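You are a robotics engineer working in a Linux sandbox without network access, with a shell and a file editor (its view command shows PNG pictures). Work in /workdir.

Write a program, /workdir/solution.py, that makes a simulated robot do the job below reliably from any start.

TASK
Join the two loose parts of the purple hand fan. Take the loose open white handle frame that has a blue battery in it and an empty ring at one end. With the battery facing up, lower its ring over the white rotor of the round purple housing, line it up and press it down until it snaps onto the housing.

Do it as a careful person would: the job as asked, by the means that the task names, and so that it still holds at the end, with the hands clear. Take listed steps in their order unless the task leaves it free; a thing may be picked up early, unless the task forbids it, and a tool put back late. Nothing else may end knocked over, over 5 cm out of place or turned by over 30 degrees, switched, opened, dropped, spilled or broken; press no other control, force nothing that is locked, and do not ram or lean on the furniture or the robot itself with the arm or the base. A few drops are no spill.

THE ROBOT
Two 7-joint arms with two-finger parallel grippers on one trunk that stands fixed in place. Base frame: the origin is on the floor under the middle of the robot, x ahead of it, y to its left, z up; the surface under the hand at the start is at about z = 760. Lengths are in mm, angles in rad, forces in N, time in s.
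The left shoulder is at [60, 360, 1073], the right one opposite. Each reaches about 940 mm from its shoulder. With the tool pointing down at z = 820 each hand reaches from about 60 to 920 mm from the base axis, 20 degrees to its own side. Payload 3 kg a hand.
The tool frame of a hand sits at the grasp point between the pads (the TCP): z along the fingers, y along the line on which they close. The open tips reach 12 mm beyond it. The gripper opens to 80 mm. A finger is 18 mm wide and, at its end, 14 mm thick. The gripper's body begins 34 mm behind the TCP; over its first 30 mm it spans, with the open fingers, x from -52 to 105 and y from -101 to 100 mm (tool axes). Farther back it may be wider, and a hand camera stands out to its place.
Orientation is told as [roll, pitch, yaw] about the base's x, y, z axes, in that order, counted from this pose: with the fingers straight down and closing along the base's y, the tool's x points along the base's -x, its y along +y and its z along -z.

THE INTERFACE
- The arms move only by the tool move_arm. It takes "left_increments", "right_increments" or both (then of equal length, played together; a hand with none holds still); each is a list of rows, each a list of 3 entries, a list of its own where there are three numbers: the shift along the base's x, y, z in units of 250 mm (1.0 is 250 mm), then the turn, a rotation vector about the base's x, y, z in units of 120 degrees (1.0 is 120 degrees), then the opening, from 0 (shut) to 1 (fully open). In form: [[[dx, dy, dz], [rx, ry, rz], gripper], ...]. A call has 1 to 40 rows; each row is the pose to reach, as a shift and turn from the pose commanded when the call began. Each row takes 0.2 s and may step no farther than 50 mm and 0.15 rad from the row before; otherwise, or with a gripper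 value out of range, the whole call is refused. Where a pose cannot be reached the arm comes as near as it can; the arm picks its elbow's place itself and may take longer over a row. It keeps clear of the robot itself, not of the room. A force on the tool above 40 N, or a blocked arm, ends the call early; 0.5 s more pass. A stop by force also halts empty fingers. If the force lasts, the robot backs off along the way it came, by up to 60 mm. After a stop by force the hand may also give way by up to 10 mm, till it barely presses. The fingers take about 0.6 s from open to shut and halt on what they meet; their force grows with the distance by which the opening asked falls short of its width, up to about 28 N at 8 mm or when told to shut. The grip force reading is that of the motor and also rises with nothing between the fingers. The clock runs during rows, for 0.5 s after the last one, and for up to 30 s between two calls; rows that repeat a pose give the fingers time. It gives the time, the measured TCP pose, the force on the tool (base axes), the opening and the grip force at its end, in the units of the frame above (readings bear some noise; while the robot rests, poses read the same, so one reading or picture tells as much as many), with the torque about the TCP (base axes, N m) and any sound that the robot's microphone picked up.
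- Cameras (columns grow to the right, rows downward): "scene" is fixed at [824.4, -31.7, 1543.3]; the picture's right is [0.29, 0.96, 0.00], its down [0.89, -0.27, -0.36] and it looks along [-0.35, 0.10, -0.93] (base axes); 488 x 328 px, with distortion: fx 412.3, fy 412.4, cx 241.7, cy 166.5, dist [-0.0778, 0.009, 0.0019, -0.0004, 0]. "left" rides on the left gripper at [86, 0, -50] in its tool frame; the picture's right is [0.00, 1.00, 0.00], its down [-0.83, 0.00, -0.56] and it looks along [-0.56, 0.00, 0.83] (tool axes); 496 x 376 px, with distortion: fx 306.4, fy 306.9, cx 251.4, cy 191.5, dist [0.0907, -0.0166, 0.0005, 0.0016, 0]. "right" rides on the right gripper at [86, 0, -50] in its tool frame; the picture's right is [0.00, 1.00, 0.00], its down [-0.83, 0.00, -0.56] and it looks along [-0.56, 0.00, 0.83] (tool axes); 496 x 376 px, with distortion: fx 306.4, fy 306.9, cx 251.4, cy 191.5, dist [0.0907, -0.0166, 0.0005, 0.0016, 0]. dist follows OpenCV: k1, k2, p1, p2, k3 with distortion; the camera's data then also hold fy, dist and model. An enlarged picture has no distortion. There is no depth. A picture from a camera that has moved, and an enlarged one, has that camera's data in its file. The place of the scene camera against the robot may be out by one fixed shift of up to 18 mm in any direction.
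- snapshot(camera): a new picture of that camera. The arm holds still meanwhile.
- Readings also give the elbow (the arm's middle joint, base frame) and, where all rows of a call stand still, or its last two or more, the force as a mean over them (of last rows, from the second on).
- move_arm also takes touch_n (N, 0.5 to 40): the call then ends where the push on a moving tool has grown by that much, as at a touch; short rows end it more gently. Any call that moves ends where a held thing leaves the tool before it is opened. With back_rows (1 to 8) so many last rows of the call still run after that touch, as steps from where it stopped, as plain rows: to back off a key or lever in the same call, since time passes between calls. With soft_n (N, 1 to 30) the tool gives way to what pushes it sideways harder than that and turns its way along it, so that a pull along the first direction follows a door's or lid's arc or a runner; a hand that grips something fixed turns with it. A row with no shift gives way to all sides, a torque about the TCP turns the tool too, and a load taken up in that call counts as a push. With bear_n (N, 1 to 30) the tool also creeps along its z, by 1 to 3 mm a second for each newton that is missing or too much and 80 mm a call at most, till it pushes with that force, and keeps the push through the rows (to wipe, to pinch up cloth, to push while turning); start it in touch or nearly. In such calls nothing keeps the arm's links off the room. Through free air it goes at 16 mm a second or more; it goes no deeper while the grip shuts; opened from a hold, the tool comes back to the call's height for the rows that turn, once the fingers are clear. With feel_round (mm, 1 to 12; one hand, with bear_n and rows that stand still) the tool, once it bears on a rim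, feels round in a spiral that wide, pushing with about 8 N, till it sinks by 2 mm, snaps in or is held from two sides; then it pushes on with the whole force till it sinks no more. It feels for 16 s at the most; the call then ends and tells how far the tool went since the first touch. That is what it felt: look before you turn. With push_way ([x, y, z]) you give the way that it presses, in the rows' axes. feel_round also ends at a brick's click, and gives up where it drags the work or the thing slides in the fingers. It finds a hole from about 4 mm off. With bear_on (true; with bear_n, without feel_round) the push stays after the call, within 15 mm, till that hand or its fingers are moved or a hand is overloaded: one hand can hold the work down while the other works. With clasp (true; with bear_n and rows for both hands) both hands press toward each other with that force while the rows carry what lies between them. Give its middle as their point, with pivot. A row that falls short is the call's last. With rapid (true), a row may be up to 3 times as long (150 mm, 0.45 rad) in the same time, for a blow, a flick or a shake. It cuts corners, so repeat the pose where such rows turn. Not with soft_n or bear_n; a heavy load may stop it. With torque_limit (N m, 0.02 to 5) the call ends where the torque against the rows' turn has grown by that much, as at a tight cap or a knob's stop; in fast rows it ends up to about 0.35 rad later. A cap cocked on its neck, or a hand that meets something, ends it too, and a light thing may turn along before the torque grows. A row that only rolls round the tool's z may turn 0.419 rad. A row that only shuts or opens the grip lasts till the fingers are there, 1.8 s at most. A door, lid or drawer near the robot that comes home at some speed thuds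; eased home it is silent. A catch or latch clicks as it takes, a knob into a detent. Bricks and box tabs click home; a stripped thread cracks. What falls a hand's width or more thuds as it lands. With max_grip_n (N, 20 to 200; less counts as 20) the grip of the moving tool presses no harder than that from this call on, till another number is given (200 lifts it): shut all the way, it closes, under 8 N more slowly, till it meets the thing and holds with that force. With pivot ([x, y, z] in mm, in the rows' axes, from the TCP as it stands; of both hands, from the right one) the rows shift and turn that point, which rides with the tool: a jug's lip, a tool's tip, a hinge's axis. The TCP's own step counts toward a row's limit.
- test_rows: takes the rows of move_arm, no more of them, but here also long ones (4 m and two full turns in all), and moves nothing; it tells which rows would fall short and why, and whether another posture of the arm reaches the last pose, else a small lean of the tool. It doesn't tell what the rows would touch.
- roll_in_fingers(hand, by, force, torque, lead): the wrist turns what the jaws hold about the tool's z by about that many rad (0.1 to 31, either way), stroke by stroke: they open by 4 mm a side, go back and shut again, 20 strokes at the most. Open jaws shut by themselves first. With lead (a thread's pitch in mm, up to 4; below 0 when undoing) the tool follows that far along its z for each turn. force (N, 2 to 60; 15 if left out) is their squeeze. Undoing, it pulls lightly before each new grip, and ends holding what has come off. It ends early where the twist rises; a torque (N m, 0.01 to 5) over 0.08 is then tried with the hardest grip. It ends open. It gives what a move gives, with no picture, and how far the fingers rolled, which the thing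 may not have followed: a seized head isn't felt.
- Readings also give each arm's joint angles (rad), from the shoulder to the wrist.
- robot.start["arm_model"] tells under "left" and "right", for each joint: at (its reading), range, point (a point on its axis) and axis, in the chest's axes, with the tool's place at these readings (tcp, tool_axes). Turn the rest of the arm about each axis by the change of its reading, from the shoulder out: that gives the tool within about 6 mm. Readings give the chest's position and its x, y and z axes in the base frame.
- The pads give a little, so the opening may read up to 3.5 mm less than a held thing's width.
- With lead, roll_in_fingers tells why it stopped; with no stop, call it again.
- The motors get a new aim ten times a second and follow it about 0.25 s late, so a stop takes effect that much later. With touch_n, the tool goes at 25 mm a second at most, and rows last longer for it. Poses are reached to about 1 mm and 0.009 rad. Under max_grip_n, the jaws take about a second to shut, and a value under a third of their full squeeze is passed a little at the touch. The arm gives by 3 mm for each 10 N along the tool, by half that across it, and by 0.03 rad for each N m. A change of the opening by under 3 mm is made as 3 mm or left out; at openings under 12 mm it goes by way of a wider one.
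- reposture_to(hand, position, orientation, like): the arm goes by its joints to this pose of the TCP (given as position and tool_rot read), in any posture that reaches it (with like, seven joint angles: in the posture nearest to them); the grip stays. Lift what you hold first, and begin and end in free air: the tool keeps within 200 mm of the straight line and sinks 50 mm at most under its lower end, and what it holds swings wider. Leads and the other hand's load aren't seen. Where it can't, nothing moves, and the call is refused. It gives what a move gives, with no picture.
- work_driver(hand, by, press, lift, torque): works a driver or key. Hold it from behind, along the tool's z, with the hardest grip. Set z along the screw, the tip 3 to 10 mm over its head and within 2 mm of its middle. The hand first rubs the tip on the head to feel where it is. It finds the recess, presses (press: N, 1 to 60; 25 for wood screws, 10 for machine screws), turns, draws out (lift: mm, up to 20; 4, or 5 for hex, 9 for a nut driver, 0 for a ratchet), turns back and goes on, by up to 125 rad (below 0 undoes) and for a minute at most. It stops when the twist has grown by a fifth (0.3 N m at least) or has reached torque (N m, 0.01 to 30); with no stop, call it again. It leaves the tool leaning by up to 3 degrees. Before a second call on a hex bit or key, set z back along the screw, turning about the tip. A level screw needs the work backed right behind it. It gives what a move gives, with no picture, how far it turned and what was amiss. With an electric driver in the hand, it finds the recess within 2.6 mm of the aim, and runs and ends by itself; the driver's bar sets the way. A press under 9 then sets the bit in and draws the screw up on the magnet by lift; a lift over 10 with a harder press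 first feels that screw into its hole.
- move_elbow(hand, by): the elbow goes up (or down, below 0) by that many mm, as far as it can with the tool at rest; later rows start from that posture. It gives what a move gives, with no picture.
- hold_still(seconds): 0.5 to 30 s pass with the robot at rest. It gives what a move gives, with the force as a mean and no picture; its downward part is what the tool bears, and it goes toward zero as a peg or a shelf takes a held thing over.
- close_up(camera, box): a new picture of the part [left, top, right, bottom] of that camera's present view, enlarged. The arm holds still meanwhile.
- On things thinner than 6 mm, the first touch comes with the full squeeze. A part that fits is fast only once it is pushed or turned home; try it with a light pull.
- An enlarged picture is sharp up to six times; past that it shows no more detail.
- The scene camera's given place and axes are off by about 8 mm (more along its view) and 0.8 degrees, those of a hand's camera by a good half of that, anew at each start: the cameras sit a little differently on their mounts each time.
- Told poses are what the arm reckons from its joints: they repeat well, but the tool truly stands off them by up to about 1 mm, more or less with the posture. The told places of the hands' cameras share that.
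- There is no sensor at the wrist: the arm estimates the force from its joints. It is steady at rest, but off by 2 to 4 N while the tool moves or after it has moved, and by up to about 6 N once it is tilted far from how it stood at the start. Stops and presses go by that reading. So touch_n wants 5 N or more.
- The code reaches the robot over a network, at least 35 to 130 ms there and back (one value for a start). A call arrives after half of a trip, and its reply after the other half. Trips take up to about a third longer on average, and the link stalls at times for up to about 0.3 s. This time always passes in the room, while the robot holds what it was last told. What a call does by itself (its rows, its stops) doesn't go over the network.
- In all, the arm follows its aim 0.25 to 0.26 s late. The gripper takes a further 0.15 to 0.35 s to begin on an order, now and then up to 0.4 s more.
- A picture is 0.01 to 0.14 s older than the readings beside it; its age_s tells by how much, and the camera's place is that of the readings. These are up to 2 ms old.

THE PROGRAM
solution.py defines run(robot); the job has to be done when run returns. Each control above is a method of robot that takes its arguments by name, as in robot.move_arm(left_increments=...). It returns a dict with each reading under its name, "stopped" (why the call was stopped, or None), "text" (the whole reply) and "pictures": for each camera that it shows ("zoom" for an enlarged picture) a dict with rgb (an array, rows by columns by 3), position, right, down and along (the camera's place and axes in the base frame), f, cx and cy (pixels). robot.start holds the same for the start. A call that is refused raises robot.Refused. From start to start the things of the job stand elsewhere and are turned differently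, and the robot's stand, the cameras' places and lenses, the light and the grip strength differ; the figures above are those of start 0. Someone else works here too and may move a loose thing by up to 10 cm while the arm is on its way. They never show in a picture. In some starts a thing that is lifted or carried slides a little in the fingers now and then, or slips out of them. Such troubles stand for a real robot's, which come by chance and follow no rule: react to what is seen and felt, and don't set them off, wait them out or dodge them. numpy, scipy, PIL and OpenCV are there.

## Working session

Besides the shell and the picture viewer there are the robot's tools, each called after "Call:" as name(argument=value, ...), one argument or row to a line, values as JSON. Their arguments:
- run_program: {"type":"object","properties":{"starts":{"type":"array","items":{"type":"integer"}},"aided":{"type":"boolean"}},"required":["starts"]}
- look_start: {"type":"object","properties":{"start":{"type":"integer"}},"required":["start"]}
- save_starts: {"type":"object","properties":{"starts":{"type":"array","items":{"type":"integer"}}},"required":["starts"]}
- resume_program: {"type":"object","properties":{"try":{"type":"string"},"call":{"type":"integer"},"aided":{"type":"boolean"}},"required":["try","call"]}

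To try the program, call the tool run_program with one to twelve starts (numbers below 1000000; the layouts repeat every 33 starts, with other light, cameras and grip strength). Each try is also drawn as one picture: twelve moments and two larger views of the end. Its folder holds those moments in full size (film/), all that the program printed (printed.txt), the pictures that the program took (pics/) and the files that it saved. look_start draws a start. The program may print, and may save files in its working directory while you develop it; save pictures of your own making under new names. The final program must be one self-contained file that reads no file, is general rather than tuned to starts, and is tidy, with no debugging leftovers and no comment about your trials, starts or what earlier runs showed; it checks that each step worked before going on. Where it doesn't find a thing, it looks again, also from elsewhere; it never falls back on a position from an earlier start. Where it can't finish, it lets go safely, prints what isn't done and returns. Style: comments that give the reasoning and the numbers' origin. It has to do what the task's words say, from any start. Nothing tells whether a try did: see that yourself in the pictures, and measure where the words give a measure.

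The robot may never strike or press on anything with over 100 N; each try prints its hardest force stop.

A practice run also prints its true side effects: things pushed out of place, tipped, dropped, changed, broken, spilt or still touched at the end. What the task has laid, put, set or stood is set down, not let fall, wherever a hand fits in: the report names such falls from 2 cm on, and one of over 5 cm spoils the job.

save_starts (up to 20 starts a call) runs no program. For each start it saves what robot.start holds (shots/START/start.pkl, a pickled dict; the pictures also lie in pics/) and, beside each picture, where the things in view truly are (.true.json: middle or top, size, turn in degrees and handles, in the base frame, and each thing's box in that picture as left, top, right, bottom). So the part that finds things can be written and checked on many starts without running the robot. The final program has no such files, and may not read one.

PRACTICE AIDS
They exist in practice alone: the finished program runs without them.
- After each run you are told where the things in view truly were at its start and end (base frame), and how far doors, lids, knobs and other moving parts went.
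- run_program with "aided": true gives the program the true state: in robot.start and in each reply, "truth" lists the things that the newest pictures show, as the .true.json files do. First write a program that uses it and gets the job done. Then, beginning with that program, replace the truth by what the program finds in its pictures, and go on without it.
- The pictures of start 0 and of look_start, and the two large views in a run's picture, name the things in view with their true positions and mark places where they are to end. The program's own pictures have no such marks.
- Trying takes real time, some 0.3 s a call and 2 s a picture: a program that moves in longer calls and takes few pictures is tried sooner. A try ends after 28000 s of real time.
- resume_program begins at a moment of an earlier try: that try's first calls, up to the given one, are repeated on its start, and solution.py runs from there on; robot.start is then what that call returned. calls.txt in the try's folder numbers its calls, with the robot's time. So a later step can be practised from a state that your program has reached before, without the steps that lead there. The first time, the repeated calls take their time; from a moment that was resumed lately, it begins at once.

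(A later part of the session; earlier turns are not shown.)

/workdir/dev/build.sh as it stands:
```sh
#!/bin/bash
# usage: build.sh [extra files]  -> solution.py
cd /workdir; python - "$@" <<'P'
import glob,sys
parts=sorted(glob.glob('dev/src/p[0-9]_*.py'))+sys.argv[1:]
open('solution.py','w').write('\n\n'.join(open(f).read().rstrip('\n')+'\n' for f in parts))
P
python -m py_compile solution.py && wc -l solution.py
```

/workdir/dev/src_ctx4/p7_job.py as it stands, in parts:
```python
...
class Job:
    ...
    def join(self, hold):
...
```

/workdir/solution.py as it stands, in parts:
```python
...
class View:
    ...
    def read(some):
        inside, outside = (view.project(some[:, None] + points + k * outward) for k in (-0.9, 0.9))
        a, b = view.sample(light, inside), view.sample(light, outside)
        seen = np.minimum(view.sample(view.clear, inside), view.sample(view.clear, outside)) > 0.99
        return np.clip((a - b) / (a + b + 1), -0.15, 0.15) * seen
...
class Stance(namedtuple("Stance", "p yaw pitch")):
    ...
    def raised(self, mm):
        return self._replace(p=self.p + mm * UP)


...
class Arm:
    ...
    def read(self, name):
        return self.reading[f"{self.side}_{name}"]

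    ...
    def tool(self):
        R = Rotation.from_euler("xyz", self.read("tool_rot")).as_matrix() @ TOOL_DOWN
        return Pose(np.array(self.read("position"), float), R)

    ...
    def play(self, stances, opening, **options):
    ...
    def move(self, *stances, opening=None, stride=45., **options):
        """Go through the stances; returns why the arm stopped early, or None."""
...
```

```bash
cd /workdir; sed -n 40,140p runs/099_start268/calls.txt | tr '\n' ';'; echo; ls runs/099_start268/pics | grep png | head -70 | tr '\n' ' '; cat dev/mont.py
```

```text
40 90.3 s move_arm;41 92.2 s move_arm;42 94.2 s move_arm;43 99.2 s move_arm;44 100.4 s move_arm;45 100.5 s snapshot;46 101.7 s move_arm;47 101.8 s snapshot;48 103.0 s move_arm;49 104.8 s move_arm;50 105.8 s move_arm;51 106.8 s move_arm;52 108.9 s move_arm;53 109.0 s snapshot;54 111.0 s move_arm;55 112.8 s move_arm;56 117.4 s move_arm;57 119.9 s move_arm;58 124.6 s move_arm;59 128.0 s move_arm;60 128.1 s snapshot;61 130.1 s move_arm;62 131.5 s move_arm;63 135.9 s move_arm;64 137.5 s move_arm;65 139.1 s move_arm;66 139.2 s snapshot;67 141.2 s move_arm;68 142.7 s move_arm;69 146.4 s move_arm;70 148.0 s move_arm;71 149.6 s move_arm;72 149.7 s snapshot;73 151.7 s move_arm;74 153.3 s move_arm;75 156.8 s move_arm;76 158.4 s move_arm;77 160.1 s move_arm;78 160.2 s snapshot;79 163.0 s move_arm;80 163.1 s snapshot;81 164.3 s move_arm;82 164.4 s snapshot;83 165.6 s move_arm;84 165.8 s snapshot;85 167.8 s move_arm;86 167.8 s snapshot;87 175.3 s move_arm;88 180.0 s move_arm;89 181.1 s move_arm;90 184.1 s move_arm;91 186.1 s move_arm;92 186.2 s snapshot;93 187.8 s move_arm;94 187.9 s snapshot;95 189.6 s move_arm;96 192.4 s move_arm;97 194.2 s move_arm;98 198.8 s move_arm;99 203.5 s move_arm;100 205.9 s move_arm;101 206.0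 s snapshot;102 210.4 s move_arm;103 210.5 s snapshot;104 214.2 s move_arm;105 214.3 s snapshot;106 215.5 s move_arm;107 215.6 s snapshot;108 216.9 s move_arm;109 217.0 s snapshot;110 218.9 s move_arm;111 219.0 s snapshot;112 226.6 s move_arm;113 230.8 s move_arm;114 233.8 s move_arm;115 235.8 s move_arm;116 235.9 s snapshot;117 237.5 s move_arm;118 237.7 s snapshot;119 239.3 s move_arm;120 241.1 s move_arm;121 242.9 s move_arm;122 247.6 s move_arm;123 252.2 s move_arm;124 254.6 s move_arm;125 254.8 s snapshot;126 259.2 s move_arm;127 259.3 s snapshot;128 263.0 s move_arm;129 263.1 s snapshot;130 264.3 s move_arm;131 264.4 s snapshot;132 265.6 s move_arm;133 265.8 s snapshot;134 267.8 s move_arm;135 267.9 s snapshot;136 275.5 s move_arm;137 279.7 s move_arm;138 282.8 s move_arm;139 285.0 s move_arm;140 285.1 s snapshot;
000_left.png 000_right.png 000_scene.png 004_right.png 006_right.png 008_right.png 011_zoom.png 014_zoom.png 018_left.png 021_left.png 023_left.png 029_right.png 039_zoom.png 042_zoom.png 047_left.png 050_left.png 059_left.png 061_left.png 068_left.png 078_right.png 086_right.png 093_right.png 100_right.png 102_right.png 104_right.png 107_right.png 109_right.png 117_right.png 119_right.png 127_right.png 130_right.png 132_right.png 134_right.png 136_right.png 138_right.png 144_right.png 146_right.png 155_right.png 157_right.png 159_right.png 161_right.png 164_right.png 166_right.png 172_right.png 174_right.png 176_right.png 184_right.png 187_right.png 189_right.png 191_right.png 193_right.png 195_right.png 201_right.png 203_right.png 211_right.png 213_right.png 215_right.png 217_right.png 219_right.png 221_right.png 227_right.png 229_right.png 231_right.png 239_right.png 241_right.png 243_right.png 245_right.png 247_right.png 249_right.png 255_right.png import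 sys
from PIL import Image, ImageDraw
out=sys.argv[1]; cols=int(sys.argv[2]); sc=float(sys.argv[3]); fs=sys.argv[4:]
ims=[Image.open(f).convert('RGB') for f in fs]
ims=[i.resize((int(i.width*sc),int(i.height*sc)),Image.LANCZOS) for i in ims]
w=max(i.width for i in ims); h=max(i.height for i in ims)
M=Image.new('RGB',(w*cols,h*((len(ims)+cols-1)//cols)))
for k,(i,f) in enumerate(zip(ims,fs)):
    ImageDraw.Draw(i).text((3,3),f[-40:],fill=(255,255,0)); M.paste(i,((k%cols)*w,(k//cols)*h))
M.save(out)
```

View /workdir/runs/099_start268/film.png

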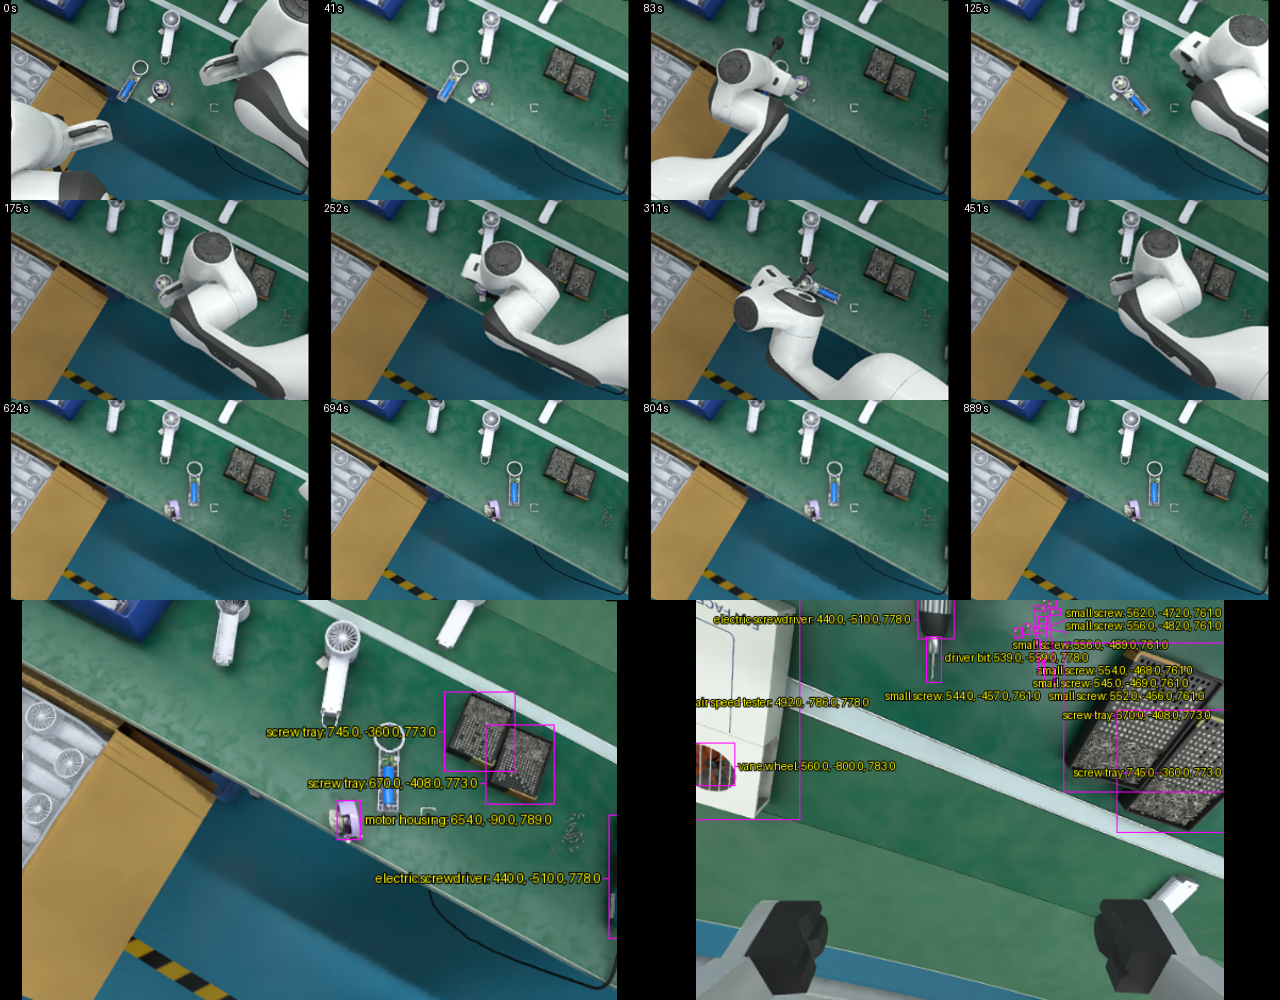

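```bash
cd /workdir/runs/099_start268/pics && python - <<'E'
from PIL import Image, ImageDraw
import numpy as np
fs='059_left 061_left 068_left 078_right 086_right 093_right 100_right 109_right 117_right 119_right 127_right 130_right'.split()
M=Image.new('RGB',(4*330,3*330))
for k,f in enumerate(fs):
    im=Image.open(f+'.png').convert('RGB'); a=np.asarray(im).astype(int)
    m=(a[...,2]>a[...,1]+15)&(a[...,0]>a[...,1]+3)&(a[...,2]>110)&(a[...,0]>90)
    y,x=np.nonzero(m); cx,cy=(np.median(x),np.median(y)) if len(x)>20 else (248,188)
    h=125 if 'left' in f or f in('117_right','119_right') else 100
    cx=np.clip(cx,h,496-h); cy=np.clip(cy+20,h,376-h)
    c=im.crop((int(cx-h),int(cy-h),int(cx+h),int(cy+h))).resize((330,330),Image.LANCZOS)
    ImageDraw.Draw(c).text((3,3),f,fill=(255,255,0)); M.paste(c,((k%4)*330,(k//4)*330))
M.save('/workdir/dev/m.png')
E
```

```text
(no output)
```

View /workdir/dev/m.png

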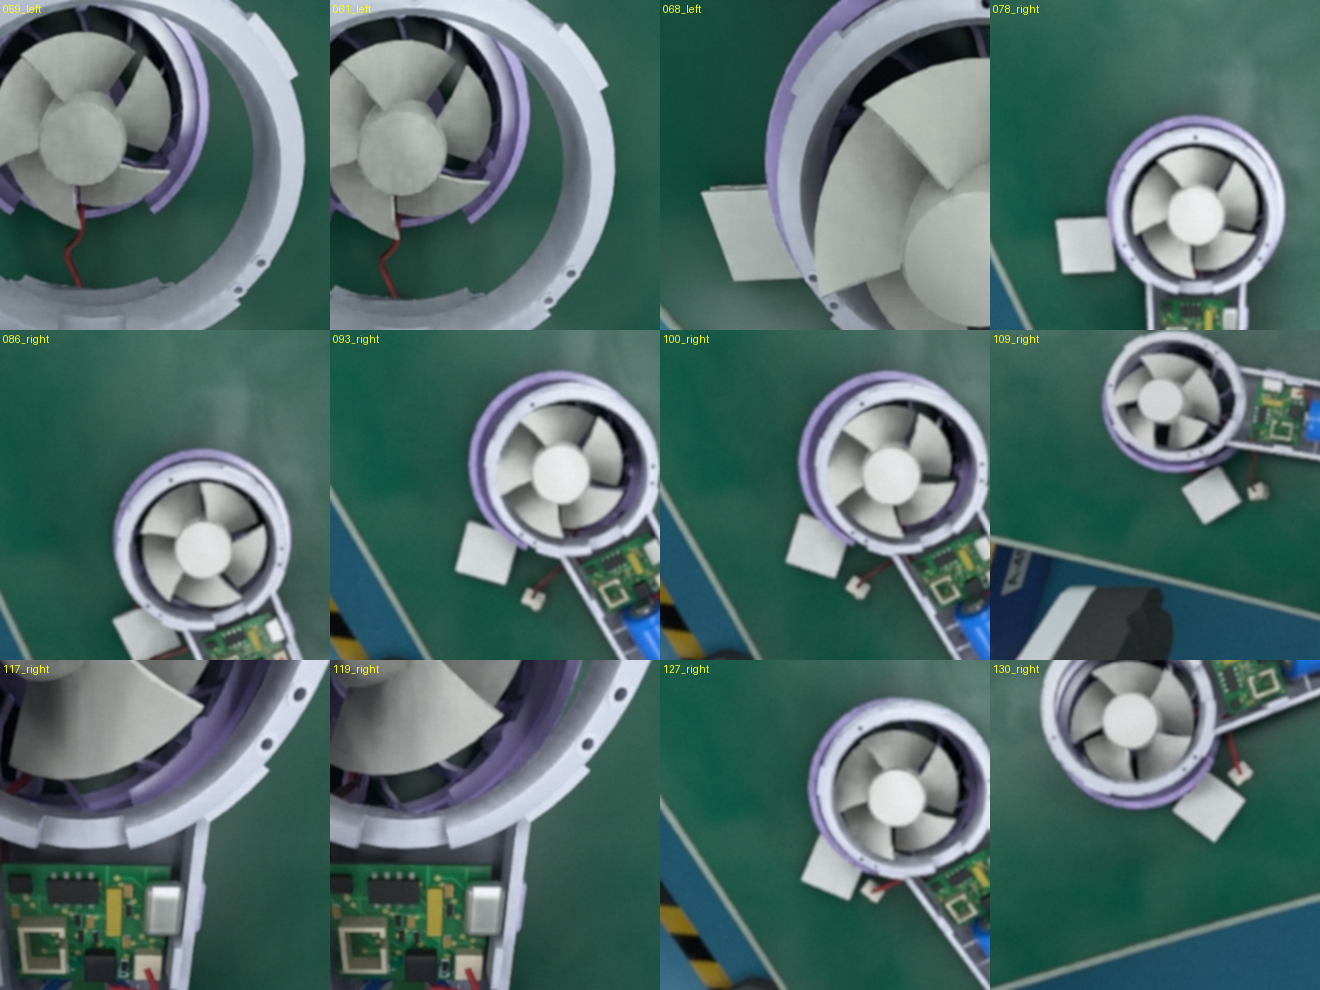

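```bash
cd /workdir; cat > dev/x_fine.py <<'E'
def _tr(robot,arm):
    T={}
    for t in robot.snapshot(camera=arm.side).get('truth') or []:
        if t['name'] in ('motor housing','handle frame','cooling plate') and np.linalg.norm((np.array(t['centre'])-arm.tool.p)[:2])<90: T[t['name'].split()[1][0]]=(np.array(t['centre']),t['yaw'],t['tilt'])
    return T
def _st(T): return ' '.join(f'{k}{v[0].astype(int).tolist()}/{v[1]:.0f}/{v[2]}' for k,v in T.items())
def run(robot):
    arm=min((Arm(robot,s) for s in('left','right')),key=lambda a:a.tool.p[2]); arm.opening=46.
    print(arm.side,arm.tool.p,np.degrees(arm.aim[1:]).round(1),arm.read('tool_rot'),arm.read('finger_gap'),_st(_tr(robot,arm)))
    s=arm.aim; arm.settled=True
    for dz in (-4,-5,-6,-6.7,-7.4,-8.1,-8.8,-9.5,-10.2,-11,-12,-13,-14,-15.5):
        arm.play([s.raised(dz)]*2,46.)
        print(dz,(arm.tool.p-s.p).round(1),arm.read('ft_force'),arm.read('moment'),arm.read('finger_gap'),'SNAP'*arm.heard_snap,_st(_tr(robot,arm)))
    arm.move(s.raised(15),stride=4); print(_st(_tr(robot,arm)))
E
dev/build.sh dev/x_fine.py
```

```text
1760 solution.py
```

Call:
resume_program(
  try="099_start268",
  call=62,
  aided=true,
)

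```text
start 268: the program ran to its end; ended at 150 s after 31 calls; force stops 0; side effects: none; picture: runs/100_start268/film.png
truly, at the start (base frame, mm): motor housing middle [735.0, -70.0, 773.0], turned -91.0 degrees; square hanging loop middle [629.0, -226.0, 761.0], turned 159.0 degrees; fan rotor middle [735.0, -70.0, 793.0], turned to 0.0 degrees (shut 0.0, open 360.0); motor lead middle [694.0, -76.0, 775.0]; motor plug middle [678.0, -93.0, 763.0], turned -103.0 degrees; screw tray middle [745.0, -360.0, 773.0], turned -131.0 degrees; screw tray middle [670.0, -408.0, 773.0], turned -129.0 degrees; round hanging loop middle [835.0, -112.0, 769.0], turned -115.0 degrees; cooling plate middle [712.0, -30.0, 762.0], turned -157.0 degrees; battery cell middle [768.0, 38.0, 772.0], turned -135.0 degrees; rear shell middle [914.0, -149.0, 793.0], turned -115.0 degrees; handle frame middle [914.0, -149.0, 781.0], turned -115.0 degrees; fan button middle [790.0, -8.0, 768.0], slid to -0.0 (shut 0.0, open 1.0); handle frame middle [793.0, 14.0, 771.0], turned -135.0 degrees; fan rotor middle [960.0, -171.0, 796.0], turned to -0.0 degrees (shut 0.0, open 360.0); hand fan middle [962.0, -172.0, 776.0], turned -115.0 degrees
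truly, at the end (base frame, mm): motor housing middle [756.0, -71.0, 773.0], turned -65.0 degrees; fan rotor middle [756.0, -71.0, 793.0], turned to -0.3 degrees (shut 0.0, open 360.0); fan button middle [728.0, -101.0, 780.0], slid to -0.0 (shut 0.0, open 1.0); motor lead middle [721.0, -89.0, 771.0]; cooling plate middle [723.0, -45.0, 762.0], turned -149.0 degrees; handle frame middle [708.0, -91.0, 780.0], turned -68.0 degrees; motor plug middle [700.0, -102.0, 764.0], turned -111.0 degrees; battery cell middle [676.0, -104.0, 777.0], turned -68.0 degrees; round hanging loop middle [835.0, -112.0, 769.0], turned -115.0 degrees; handle frame middle [914.0, -149.0, 781.0], turned -115.0 degrees; rear shell middle [914.0, -149.0, 793.0], turned -115.0 degrees; square hanging loop middle [629.0, -226.0, 761.0], turned 159.0 degrees; cooling plate middle [949.0, -134.0, 762.0], turned -153.0 degrees; fan rotor middle [960.0, -171.0, 796.0], turned to -0.0 degrees (shut 0.0, open 360.0); hand fan middle [962.0, -172.0, 776.0], turned -115.0 degrees; screw tray middle [745.0, -360.0, 773.0], turned -131.0 degrees
truly, parts that move: fan rotor turns from 0 (shut) to 360 (open) degrees: 0 at the start, 0 to 0 on the way, -0 at the end; fan button slides from 0 (shut) to 1 (open) mm: -0 at the start, -0 to -0 on the way, -0 at the end; fan rotor turns from 0 (shut) to 360 (open) degrees: -0 at the start, -0 to -0 on the way, -0 at the end; long carton flap turns from 0 (shut) to 180 (open) degrees: 215.6 at the start, 215.6 to 215.6 on the way, 215.6 at the end; fan rotor turns from 0 (shut) to 360 (open) degrees: 0 at the start, 0 to 0 on the way, -0 at the end; fan rotor turns from 0 (shut) to 360 (open) degrees: -0 at the start, -0 to -0 on the way, -0 at the end; fan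 rotor turns from 0 (shut) to 360 (open) degrees: -0 at the start, -0 to 0.1 on the way, 0 at the end; outer carton flap turns from 0 (shut) to 180 (open) degrees: 213.6 at the start, 213.6 to 213.6 on the way, 213.6 at the end
right [750.  -73.2 812.1] [2.049e+02 1.000e-01] [0.005, 0.002, -2.707] 46.1 h[750, -73, 773]/-65/0 p[719, -41, 762]/-153/0 f[703, -94, 780]/-65/7
-4 [ 0.  -0.1 -4.4] [-1.2, 1.4, -0.6] [0.02, -0.4, 0.41] 46.1  h[750, -73, 773]/-65/0 p[719, -41, 762]/-153/0 f[703, -94, 780]/-65/7
-5 [ 0.   0.1 -5.4] [-1.7, 1.5, -0.2] [-0.14, -0.32, 0.31] 46.1  h[753, -72, 773]/-65/1 p[720, -42, 762]/-152/0 f[705, -94, 782]/-65/5
-6 [ 0.1  0.1 -5.5] [-1.4, 1.6, 1.0] [-0.05, -0.38, 0.29] 46.1  h[756, -72, 773]/-65/0 p[722, -43, 762]/-151/0 f[708, -93, 781]/-66/7
-6.7 [ 0.4  0.  -6.4] [-0.7, 2.0, 1.0] [-0.02, -0.39, 0.26] 46.1  h[756, -72, 774]/-65/3 p[723, -44, 762]/-149/0 f[708, -93, 783]/-66/4
-7.4 [ 0.5  0.  -6.8] [-0.5, 1.9, 1.1] [-0.02, -0.47, 0.19] 46.1  h[756, -72, 774]/-65/3 p[723, -44, 762]/-149/0 f[708, -93, 783]/-66/3
-8.1 [ 0.6  0.2 -7.5] [-0.4, 2.0, 1.4] [-0.08, -0.48, 0.19] 46.1  h[756, -72, 774]/-65/2 p[723, -44, 762]/-149/0 f[708, -93, 784]/-66/2
-8.8 [ 0.3 -0.3 -8.4] [0.3, 2.2, 2.4] [-0.08, -0.35, 0.4] 46.1  h[756, -71, 773]/-65/0 p[723, -44, 762]/-149/0 f[708, -91, 784]/-68/1
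-9.5 [ 0.2 -0.2 -8.5] [-0.2, 2.2, 2.4] [-0.11, -0.35, 0.4] 46.1  h[756, -71, 773]/-65/0 p[723, -44, 762]/-149/0 f[708, -91, 784]/-68/1
-10.2 [ 0.3 -0.2 -8.8] [-1.6, 1.7, 4.0] [-0.18, -0.31, 0.39] 46.1  h[756, -71, 773]/-65/0 p[723, -44, 762]/-149/0 f[708, -91, 784]/-68/0
-11 [ 0.5 -0.1 -8.8] [-1.7, 1.6, 5.8] [-0.17, -0.32, 0.38] 46.1  h[756, -71, 773]/-65/0 p[723, -44, 762]/-149/0 f[708, -91, 784]/-68/0
-12 [ 0.7  0.  -8.8] [-1.4, 1.7, 5.7] [-0.17, -0.33, 0.37] 46.1  h[756, -71, 773]/-65/0 p[723, -44, 762]/-149/0 f[708, -91, 784]/-68/0
-13 [ 0.6  0.1 -8.9] [-0.9, 1.1, 7.2] [-0.17, -0.33, 0.39] 46.1  h[756, -71, 773]/-65/0 p[723, -44, 762]/-149/0 f[708, -91, 784]/-68/0
-14 [ 1.2  0.1 -8.9] [-2.5, 1.0, 9.1] [-0.03, -0.36, 0.37] 46.1  h[756, -71, 773]/-65/0 p[723, -44, 762]/-149/0 f[709, -91, 784]/-68/0
-15.5 [ 1.3  0.1 -9. ] [-1.8, 1.5, 11.8] [-0.04, -0.38, 0.37] 46.1  h[756, -71, 773]/-65/0 p[723, -44, 762]/-149/0 f[709, -91, 784]/-68/1
h[756, -71, 773]/-65/0 p[723, -45, 762]/-149/0 f[708, -91, 780]/-68/7
```

```bash
cd /workdir && cat > dev/x_st2.py <<'E'
def _tr(robot,arm):
    T={}
    for t in robot.snapshot(camera=arm.side).get('truth') or []:
        if t['name'] in ('motor housing','handle frame','cooling plate') and np.linalg.norm((np.array(t['centre'])-arm.tool.p)[:2])<90: T[t['name'].split()[1][0]]=(np.array(t['centre']),t['yaw'],t['tilt'])
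    return T
def _st(T): return ' '.join(f'{k}{v[0].astype(int).tolist()}/{v[1]:.0f}/{v[2]}' for k,v in T.items())
def run(robot):
    arm=min((Arm(robot,s) for s in('left','right')),key=lambda a:a.tool.p[2]); arm.opening=46.
    print(arm.side,arm.tool.p,np.degrees(arm.aim[1:]).round(1),arm.read('tool_rot'),arm.read('finger_gap'),arm.read('ft_force'),arm.read('moment'),robot.start['stopped'],_st(_tr(robot,arm)))
    from PIL import Image
    Image.fromarray(robot.snapshot(camera=arm.side)['pictures'][arm.side]['rgb']).save('own_hand.png')
    arm.move(arm.aim.raised(20),stride=4); print(_st(_tr(robot,arm)))
E
dev/build.sh dev/x_st2.py
python - <<'E'
import re,glob,numpy as np
pat=re.compile(r"(motor|handl)\[([^\]]*)\]/([-\d.]+)/([-\d.]+)")
mv=re.compile(r"move (\w) \d+ \[([^\]]*)\] \[([^\]]*)\]")
rows=[]
for f in sorted(glob.glob('runs/*/log.txt')):
    if int(f[5:8])<27 or 68<=int(f[5:8])<=73 or 80<=int(f[5:8])<=97: continue
    L=open(f).read().split('\n')
    for i,l in enumerate(L):
        if 'stopped in row' in l and ' gap 46' in l and i+1<len(L) and 'motor' in L[i-1] and 'motor' in L[i+1] and mv.search(L[i-1]):
            m=mv.search(L[i-1]); p=np.array(m[2].split(),float); a=np.array(m[3].split(),float)
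            if not 808<p[2]<816: continue
            g=lambda s:[(np.array(eval(m[1])),float(m[2]),float(m[3])) for m in pat.findall(s) if m[0]=='motor'][0]
            b,c=g(L[i-1]),g(L[i+1]); h=np.radians(b[1]-90); R=np.array([[np.cos(h),-np.sin(h)],[np.sin(h),np.cos(h)]])
            d=(c[0]-b[0])[:2]@R
            if c[2]>4: d[0]-=1.5
            rows.append((f[5:-8],m[1],a[1],(a[0]-b[1]+90+180)%360-180,*((p-b[0])[:2]@R),*d,c[1]-b[1],c[2]>4))
for r in sorted(rows,key=lambda r:r[6])[:14]: print(r[0],r[1],np.round(r[2:],1))
A=np.array([r[2:] for r in rows],float); print(len(A),'du mean',A[:,4].mean().round(2),'sd',A[:,4].std().round(2),np.percentile(A[:,4],[1,5,25,50,75,95]).round(1))
for lean in (0,8,16):
  for back in (0,1):
    k=(A[:,0]==lean)&((abs(A[:,1])>90)==back)
    if k.any(): print(lean,back,k.sum(),A[k,4].mean().round(2),A[k,4].min().round(1),A[k,4].max().round(1))
E
```

```text
1758 solution.py
029_start70 r [ 0.   0.1  0.9 -1.7 -3.4  0.7 -5.   1. ]
028_start24 r [ 0.  -0.8  1.3 -0.4 -2.9  0.3 -1.   1. ]
029_start67 r [ 0.   0.  -0.1  0.  -1.5  0.  -2.   1. ]
029_start74 r [ 8.   0.7 -4.3  0.4 -1.5  0.  -1.   1. ]
029_start76 r [  0.  -25.6   1.1   0.   -0.7   2.1  -2.    1. ]
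028_start25 r [ 0.  -0.5  1.6  0.2 -0.5  0.1  1.   1. ]
031_start9 r [ 0.  -5.5  2.5 -1.2 -0.1 -1.   0.   0. ]
028_start29 l [ 0.   0.1  0.5  0.8 -0.1 -0.3 -1.   1. ]
028_start27 r [ 0.  -0.3  0.8  0.3 -0.1 -0.2  0.   1. ]
029_start69 r [ 0.  -1.1  0.4  0.  -0.1 -0.1  0.   1. ]
028_start32 l [ 8.   0.6 -5.6 -0.   0.4  0.6  1.   1. ]
029_start72 r [ 0.   0.4  1.2  0.2  0.4 -0.4  1.   1. ]
029_start75 r [ 0.  -0.5  2.3 -0.1  0.5 -0.2 -1.   1. ]
028_start26 r [ 0.   0.3  0.6 -0.3  0.5 -0.1  0.   1. ]
24 du mean -0.02 sd 1.19 [-3.3 -2.7 -0.2  0.5  0.7  1.1]
0 0 20 -0.06 -3.4 1.6
8 0 4 0.15 -1.5 1.0
```

Call:
resume_program(
  try="099_start268",
  call=63,
  aided=true,
)

```text
start 268: the program ran to its end; ended at 138 s after 4 calls; force stops 0; side effects: cooler was pushed out of place; picture: runs/101_start268/film.png
truly, at the start (base frame, mm): motor housing middle [735.0, -70.0, 773.0], turned -91.0 degrees; square hanging loop middle [629.0, -226.0, 761.0], turned 159.0 degrees; fan rotor middle [735.0, -70.0, 793.0], turned to 0.0 degrees (shut 0.0, open 360.0); motor lead middle [694.0, -76.0, 775.0]; motor plug middle [678.0, -93.0, 763.0], turned -103.0 degrees; screw tray middle [745.0, -360.0, 773.0], turned -131.0 degrees; screw tray middle [670.0, -408.0, 773.0], turned -129.0 degrees; round hanging loop middle [835.0, -112.0, 769.0], turned -115.0 degrees; cooling plate middle [712.0, -30.0, 762.0], turned -157.0 degrees; battery cell middle [768.0, 38.0, 772.0], turned -135.0 degrees; rear shell middle [914.0, -149.0, 793.0], turned -115.0 degrees; handle frame middle [914.0, -149.0, 781.0], turned -115.0 degrees; fan button middle [790.0, -8.0, 768.0], slid to -0.0 (shut 0.0, open 1.0); handle frame middle [793.0, 14.0, 771.0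], turned -135.0 degrees; fan rotor middle [960.0, -171.0, 796.0], turned to -0.0 degrees (shut 0.0, open 360.0); hand fan middle [962.0, -172.0, 776.0], turned -115.0 degrees
truly, at the end (base frame, mm): motor housing middle [748.0, -78.0, 773.0], turned -46.0 degrees; fan rotor middle [748.0, -78.0, 793.0], turned to -43.6 degrees (shut 0.0, open 360.0); handle frame middle [713.0, -116.0, 782.0], turned -42.0 degrees; battery cell middle [691.0, -142.0, 778.0], turned -42.0 degrees; round hanging loop middle [835.0, -112.0, 769.0], turned -115.0 degrees; handle frame middle [914.0, -149.0, 781.0], turned -115.0 degrees; square hanging loop middle [629.0, -226.0, 761.0], turned 159.0 degrees; rear shell middle [914.0, -149.0, 793.0], turned -115.0 degrees; fan rotor middle [960.0, -171.0, 796.0], turned to -0.0 degrees (shut 0.0, open 360.0); hand fan middle [962.0, -172.0, 776.0], turned -115.0 degrees; screw tray middle [745.0, -360.0, 773.0], turned -131.0 degrees; rear shell middle [1057.0, 14.0, 784.0], turned 69.0 degrees; screw tray middle [670.0, -408.0, 773.0], turned -129.0 degrees; rear shell middle [734.0, 622.0, 663.0], turned 135.0 degrees; rear shell middle [711.0, 671.0, 663.0], turned -45.0 degrees; rear shell middle [807.0, 551.0, 663.0], turned 135.0 degrees
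truly, parts that move: fan rotor turns from 0 (shut) to 360 (open) degrees: 0 at the start, 0 to 0 on the way, 0 at the end; fan button slides from 0 (shut) to 1 (open) mm: -0 at the start, -0 to -0 on the way, -0 at the end; fan rotor turns from 0 (shut) to 360 (open) degrees: -0 at the start, -0 to -0 on the way, -0 at the end; fan rotor turns from 0 (shut) to 360 (open) degrees: 0 at the start, 0 to 0 on the way, 0 at the end; fan rotor turns from 0 (shut) to 360 (open) degrees: -45.4 at the start, -45.4 to -45.4 on the way, -45.4 at the end; fan rotor turns from 0 (shut) to 360 (open) degrees: -43.6 at the start, -43.6 to -43.6 on the way, -43.6 at the end
right [751.3 -71.9 803. ] [204.5   0.3] [0.012, 0.005, -2.714] 46.1 [0.1, 1.4, 4.2] [-0.02, -0.16, -0.02] stopped in row 18 (right hand): the force on the tool changed by as much as was asked; the commanded pose now lies on the row's line, as far along as the tool got h[748, -77, 773]/-46/0 f[713, -115, 783]/-42/4
h[748, -78, 773]/-46/0 f[713, -116, 782]/-42/8
```

```bash
cd /workdir && cp dev/final_candidate_6.py solution.py && wc -l solution.py && ls dev dev/src
```

```text
1744 solution.py
dev:
base.py
build.sh
crops.py
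ed.py
end_039.png
end_050.png
end_052.png
end_078.png
end_079.png
exp.json
final_candidate_1.py
final_candidate_2.py
final_candidate_3.py
final_candidate_4.py
final_candidate_5.py
final_candidate_6.py
flat145.py
flat155.py
lg.sh
lg2.sh
lib.py
m.png
m2.png
mapcache
maps.py
maps_p.py
mont.py
montage_end.py
off005.npy
ov.py
patch1.py
scene0.png
scene1.png
scene2.png
scene3.png
src
src_ctx10a
src_ctx11a
src_ctx12a
src_ctx12b
src_ctx14a
src_ctx4
src_ctx6
src_ctx7a
src_ctx8a
src_ctx9a
summ.py
t1.py
t_064.py
t_bar.py
t_bat.py
t_cache.py
t_cached.py
t_cal.py
t_coarse.py
t_crash.py
t_crop.py
t_dbg.py
t_dbg2.py
t_draw.py
t_feat.py
t_fits.py
t_guess.py
t_held.py
t_held2.py
t_held3.py
t_hfit.py
t_l2.py
t_l2b.py
t_l2c.py
t_lead.py
t_map.py
t_mapdiff.py
t_maps3.py
t_moved.py
t_plans.py
t_plans_all.py
t_plate.py
t_rail.py
t_refit.py
t_rest.py
t_ring.py
t_risk.py
t_rot.py
t_routes.py
t_sc.py
t_seat.py
t_seat2.py
t_seat3.py
t_seat4.py
t_side.py
t_slips.py
t_slips2.py
t_why.py
t_why2.py
t_yaw.py
touch.sh
tri.py
x_along.py
x_debug.py
x_exp.py
x_fine.py
x_grip.py
x_home.py
x_kin.py
x_nothing.py
x_nudge.py
x_nudge2.py
x_press2.py
x_press3.py
x_probe.py
x_push.py
x_refuse.py
x_rel.py
x_resume.py
x_seat.py
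x_side.py
x_st2.py
x_state.py
x_touch.py

dev/src:
p1_view.py
p2_coarse.py
p3_fit.py
p4_arm.py
p5_map.py
p6_plan.py
p7_job.py
```

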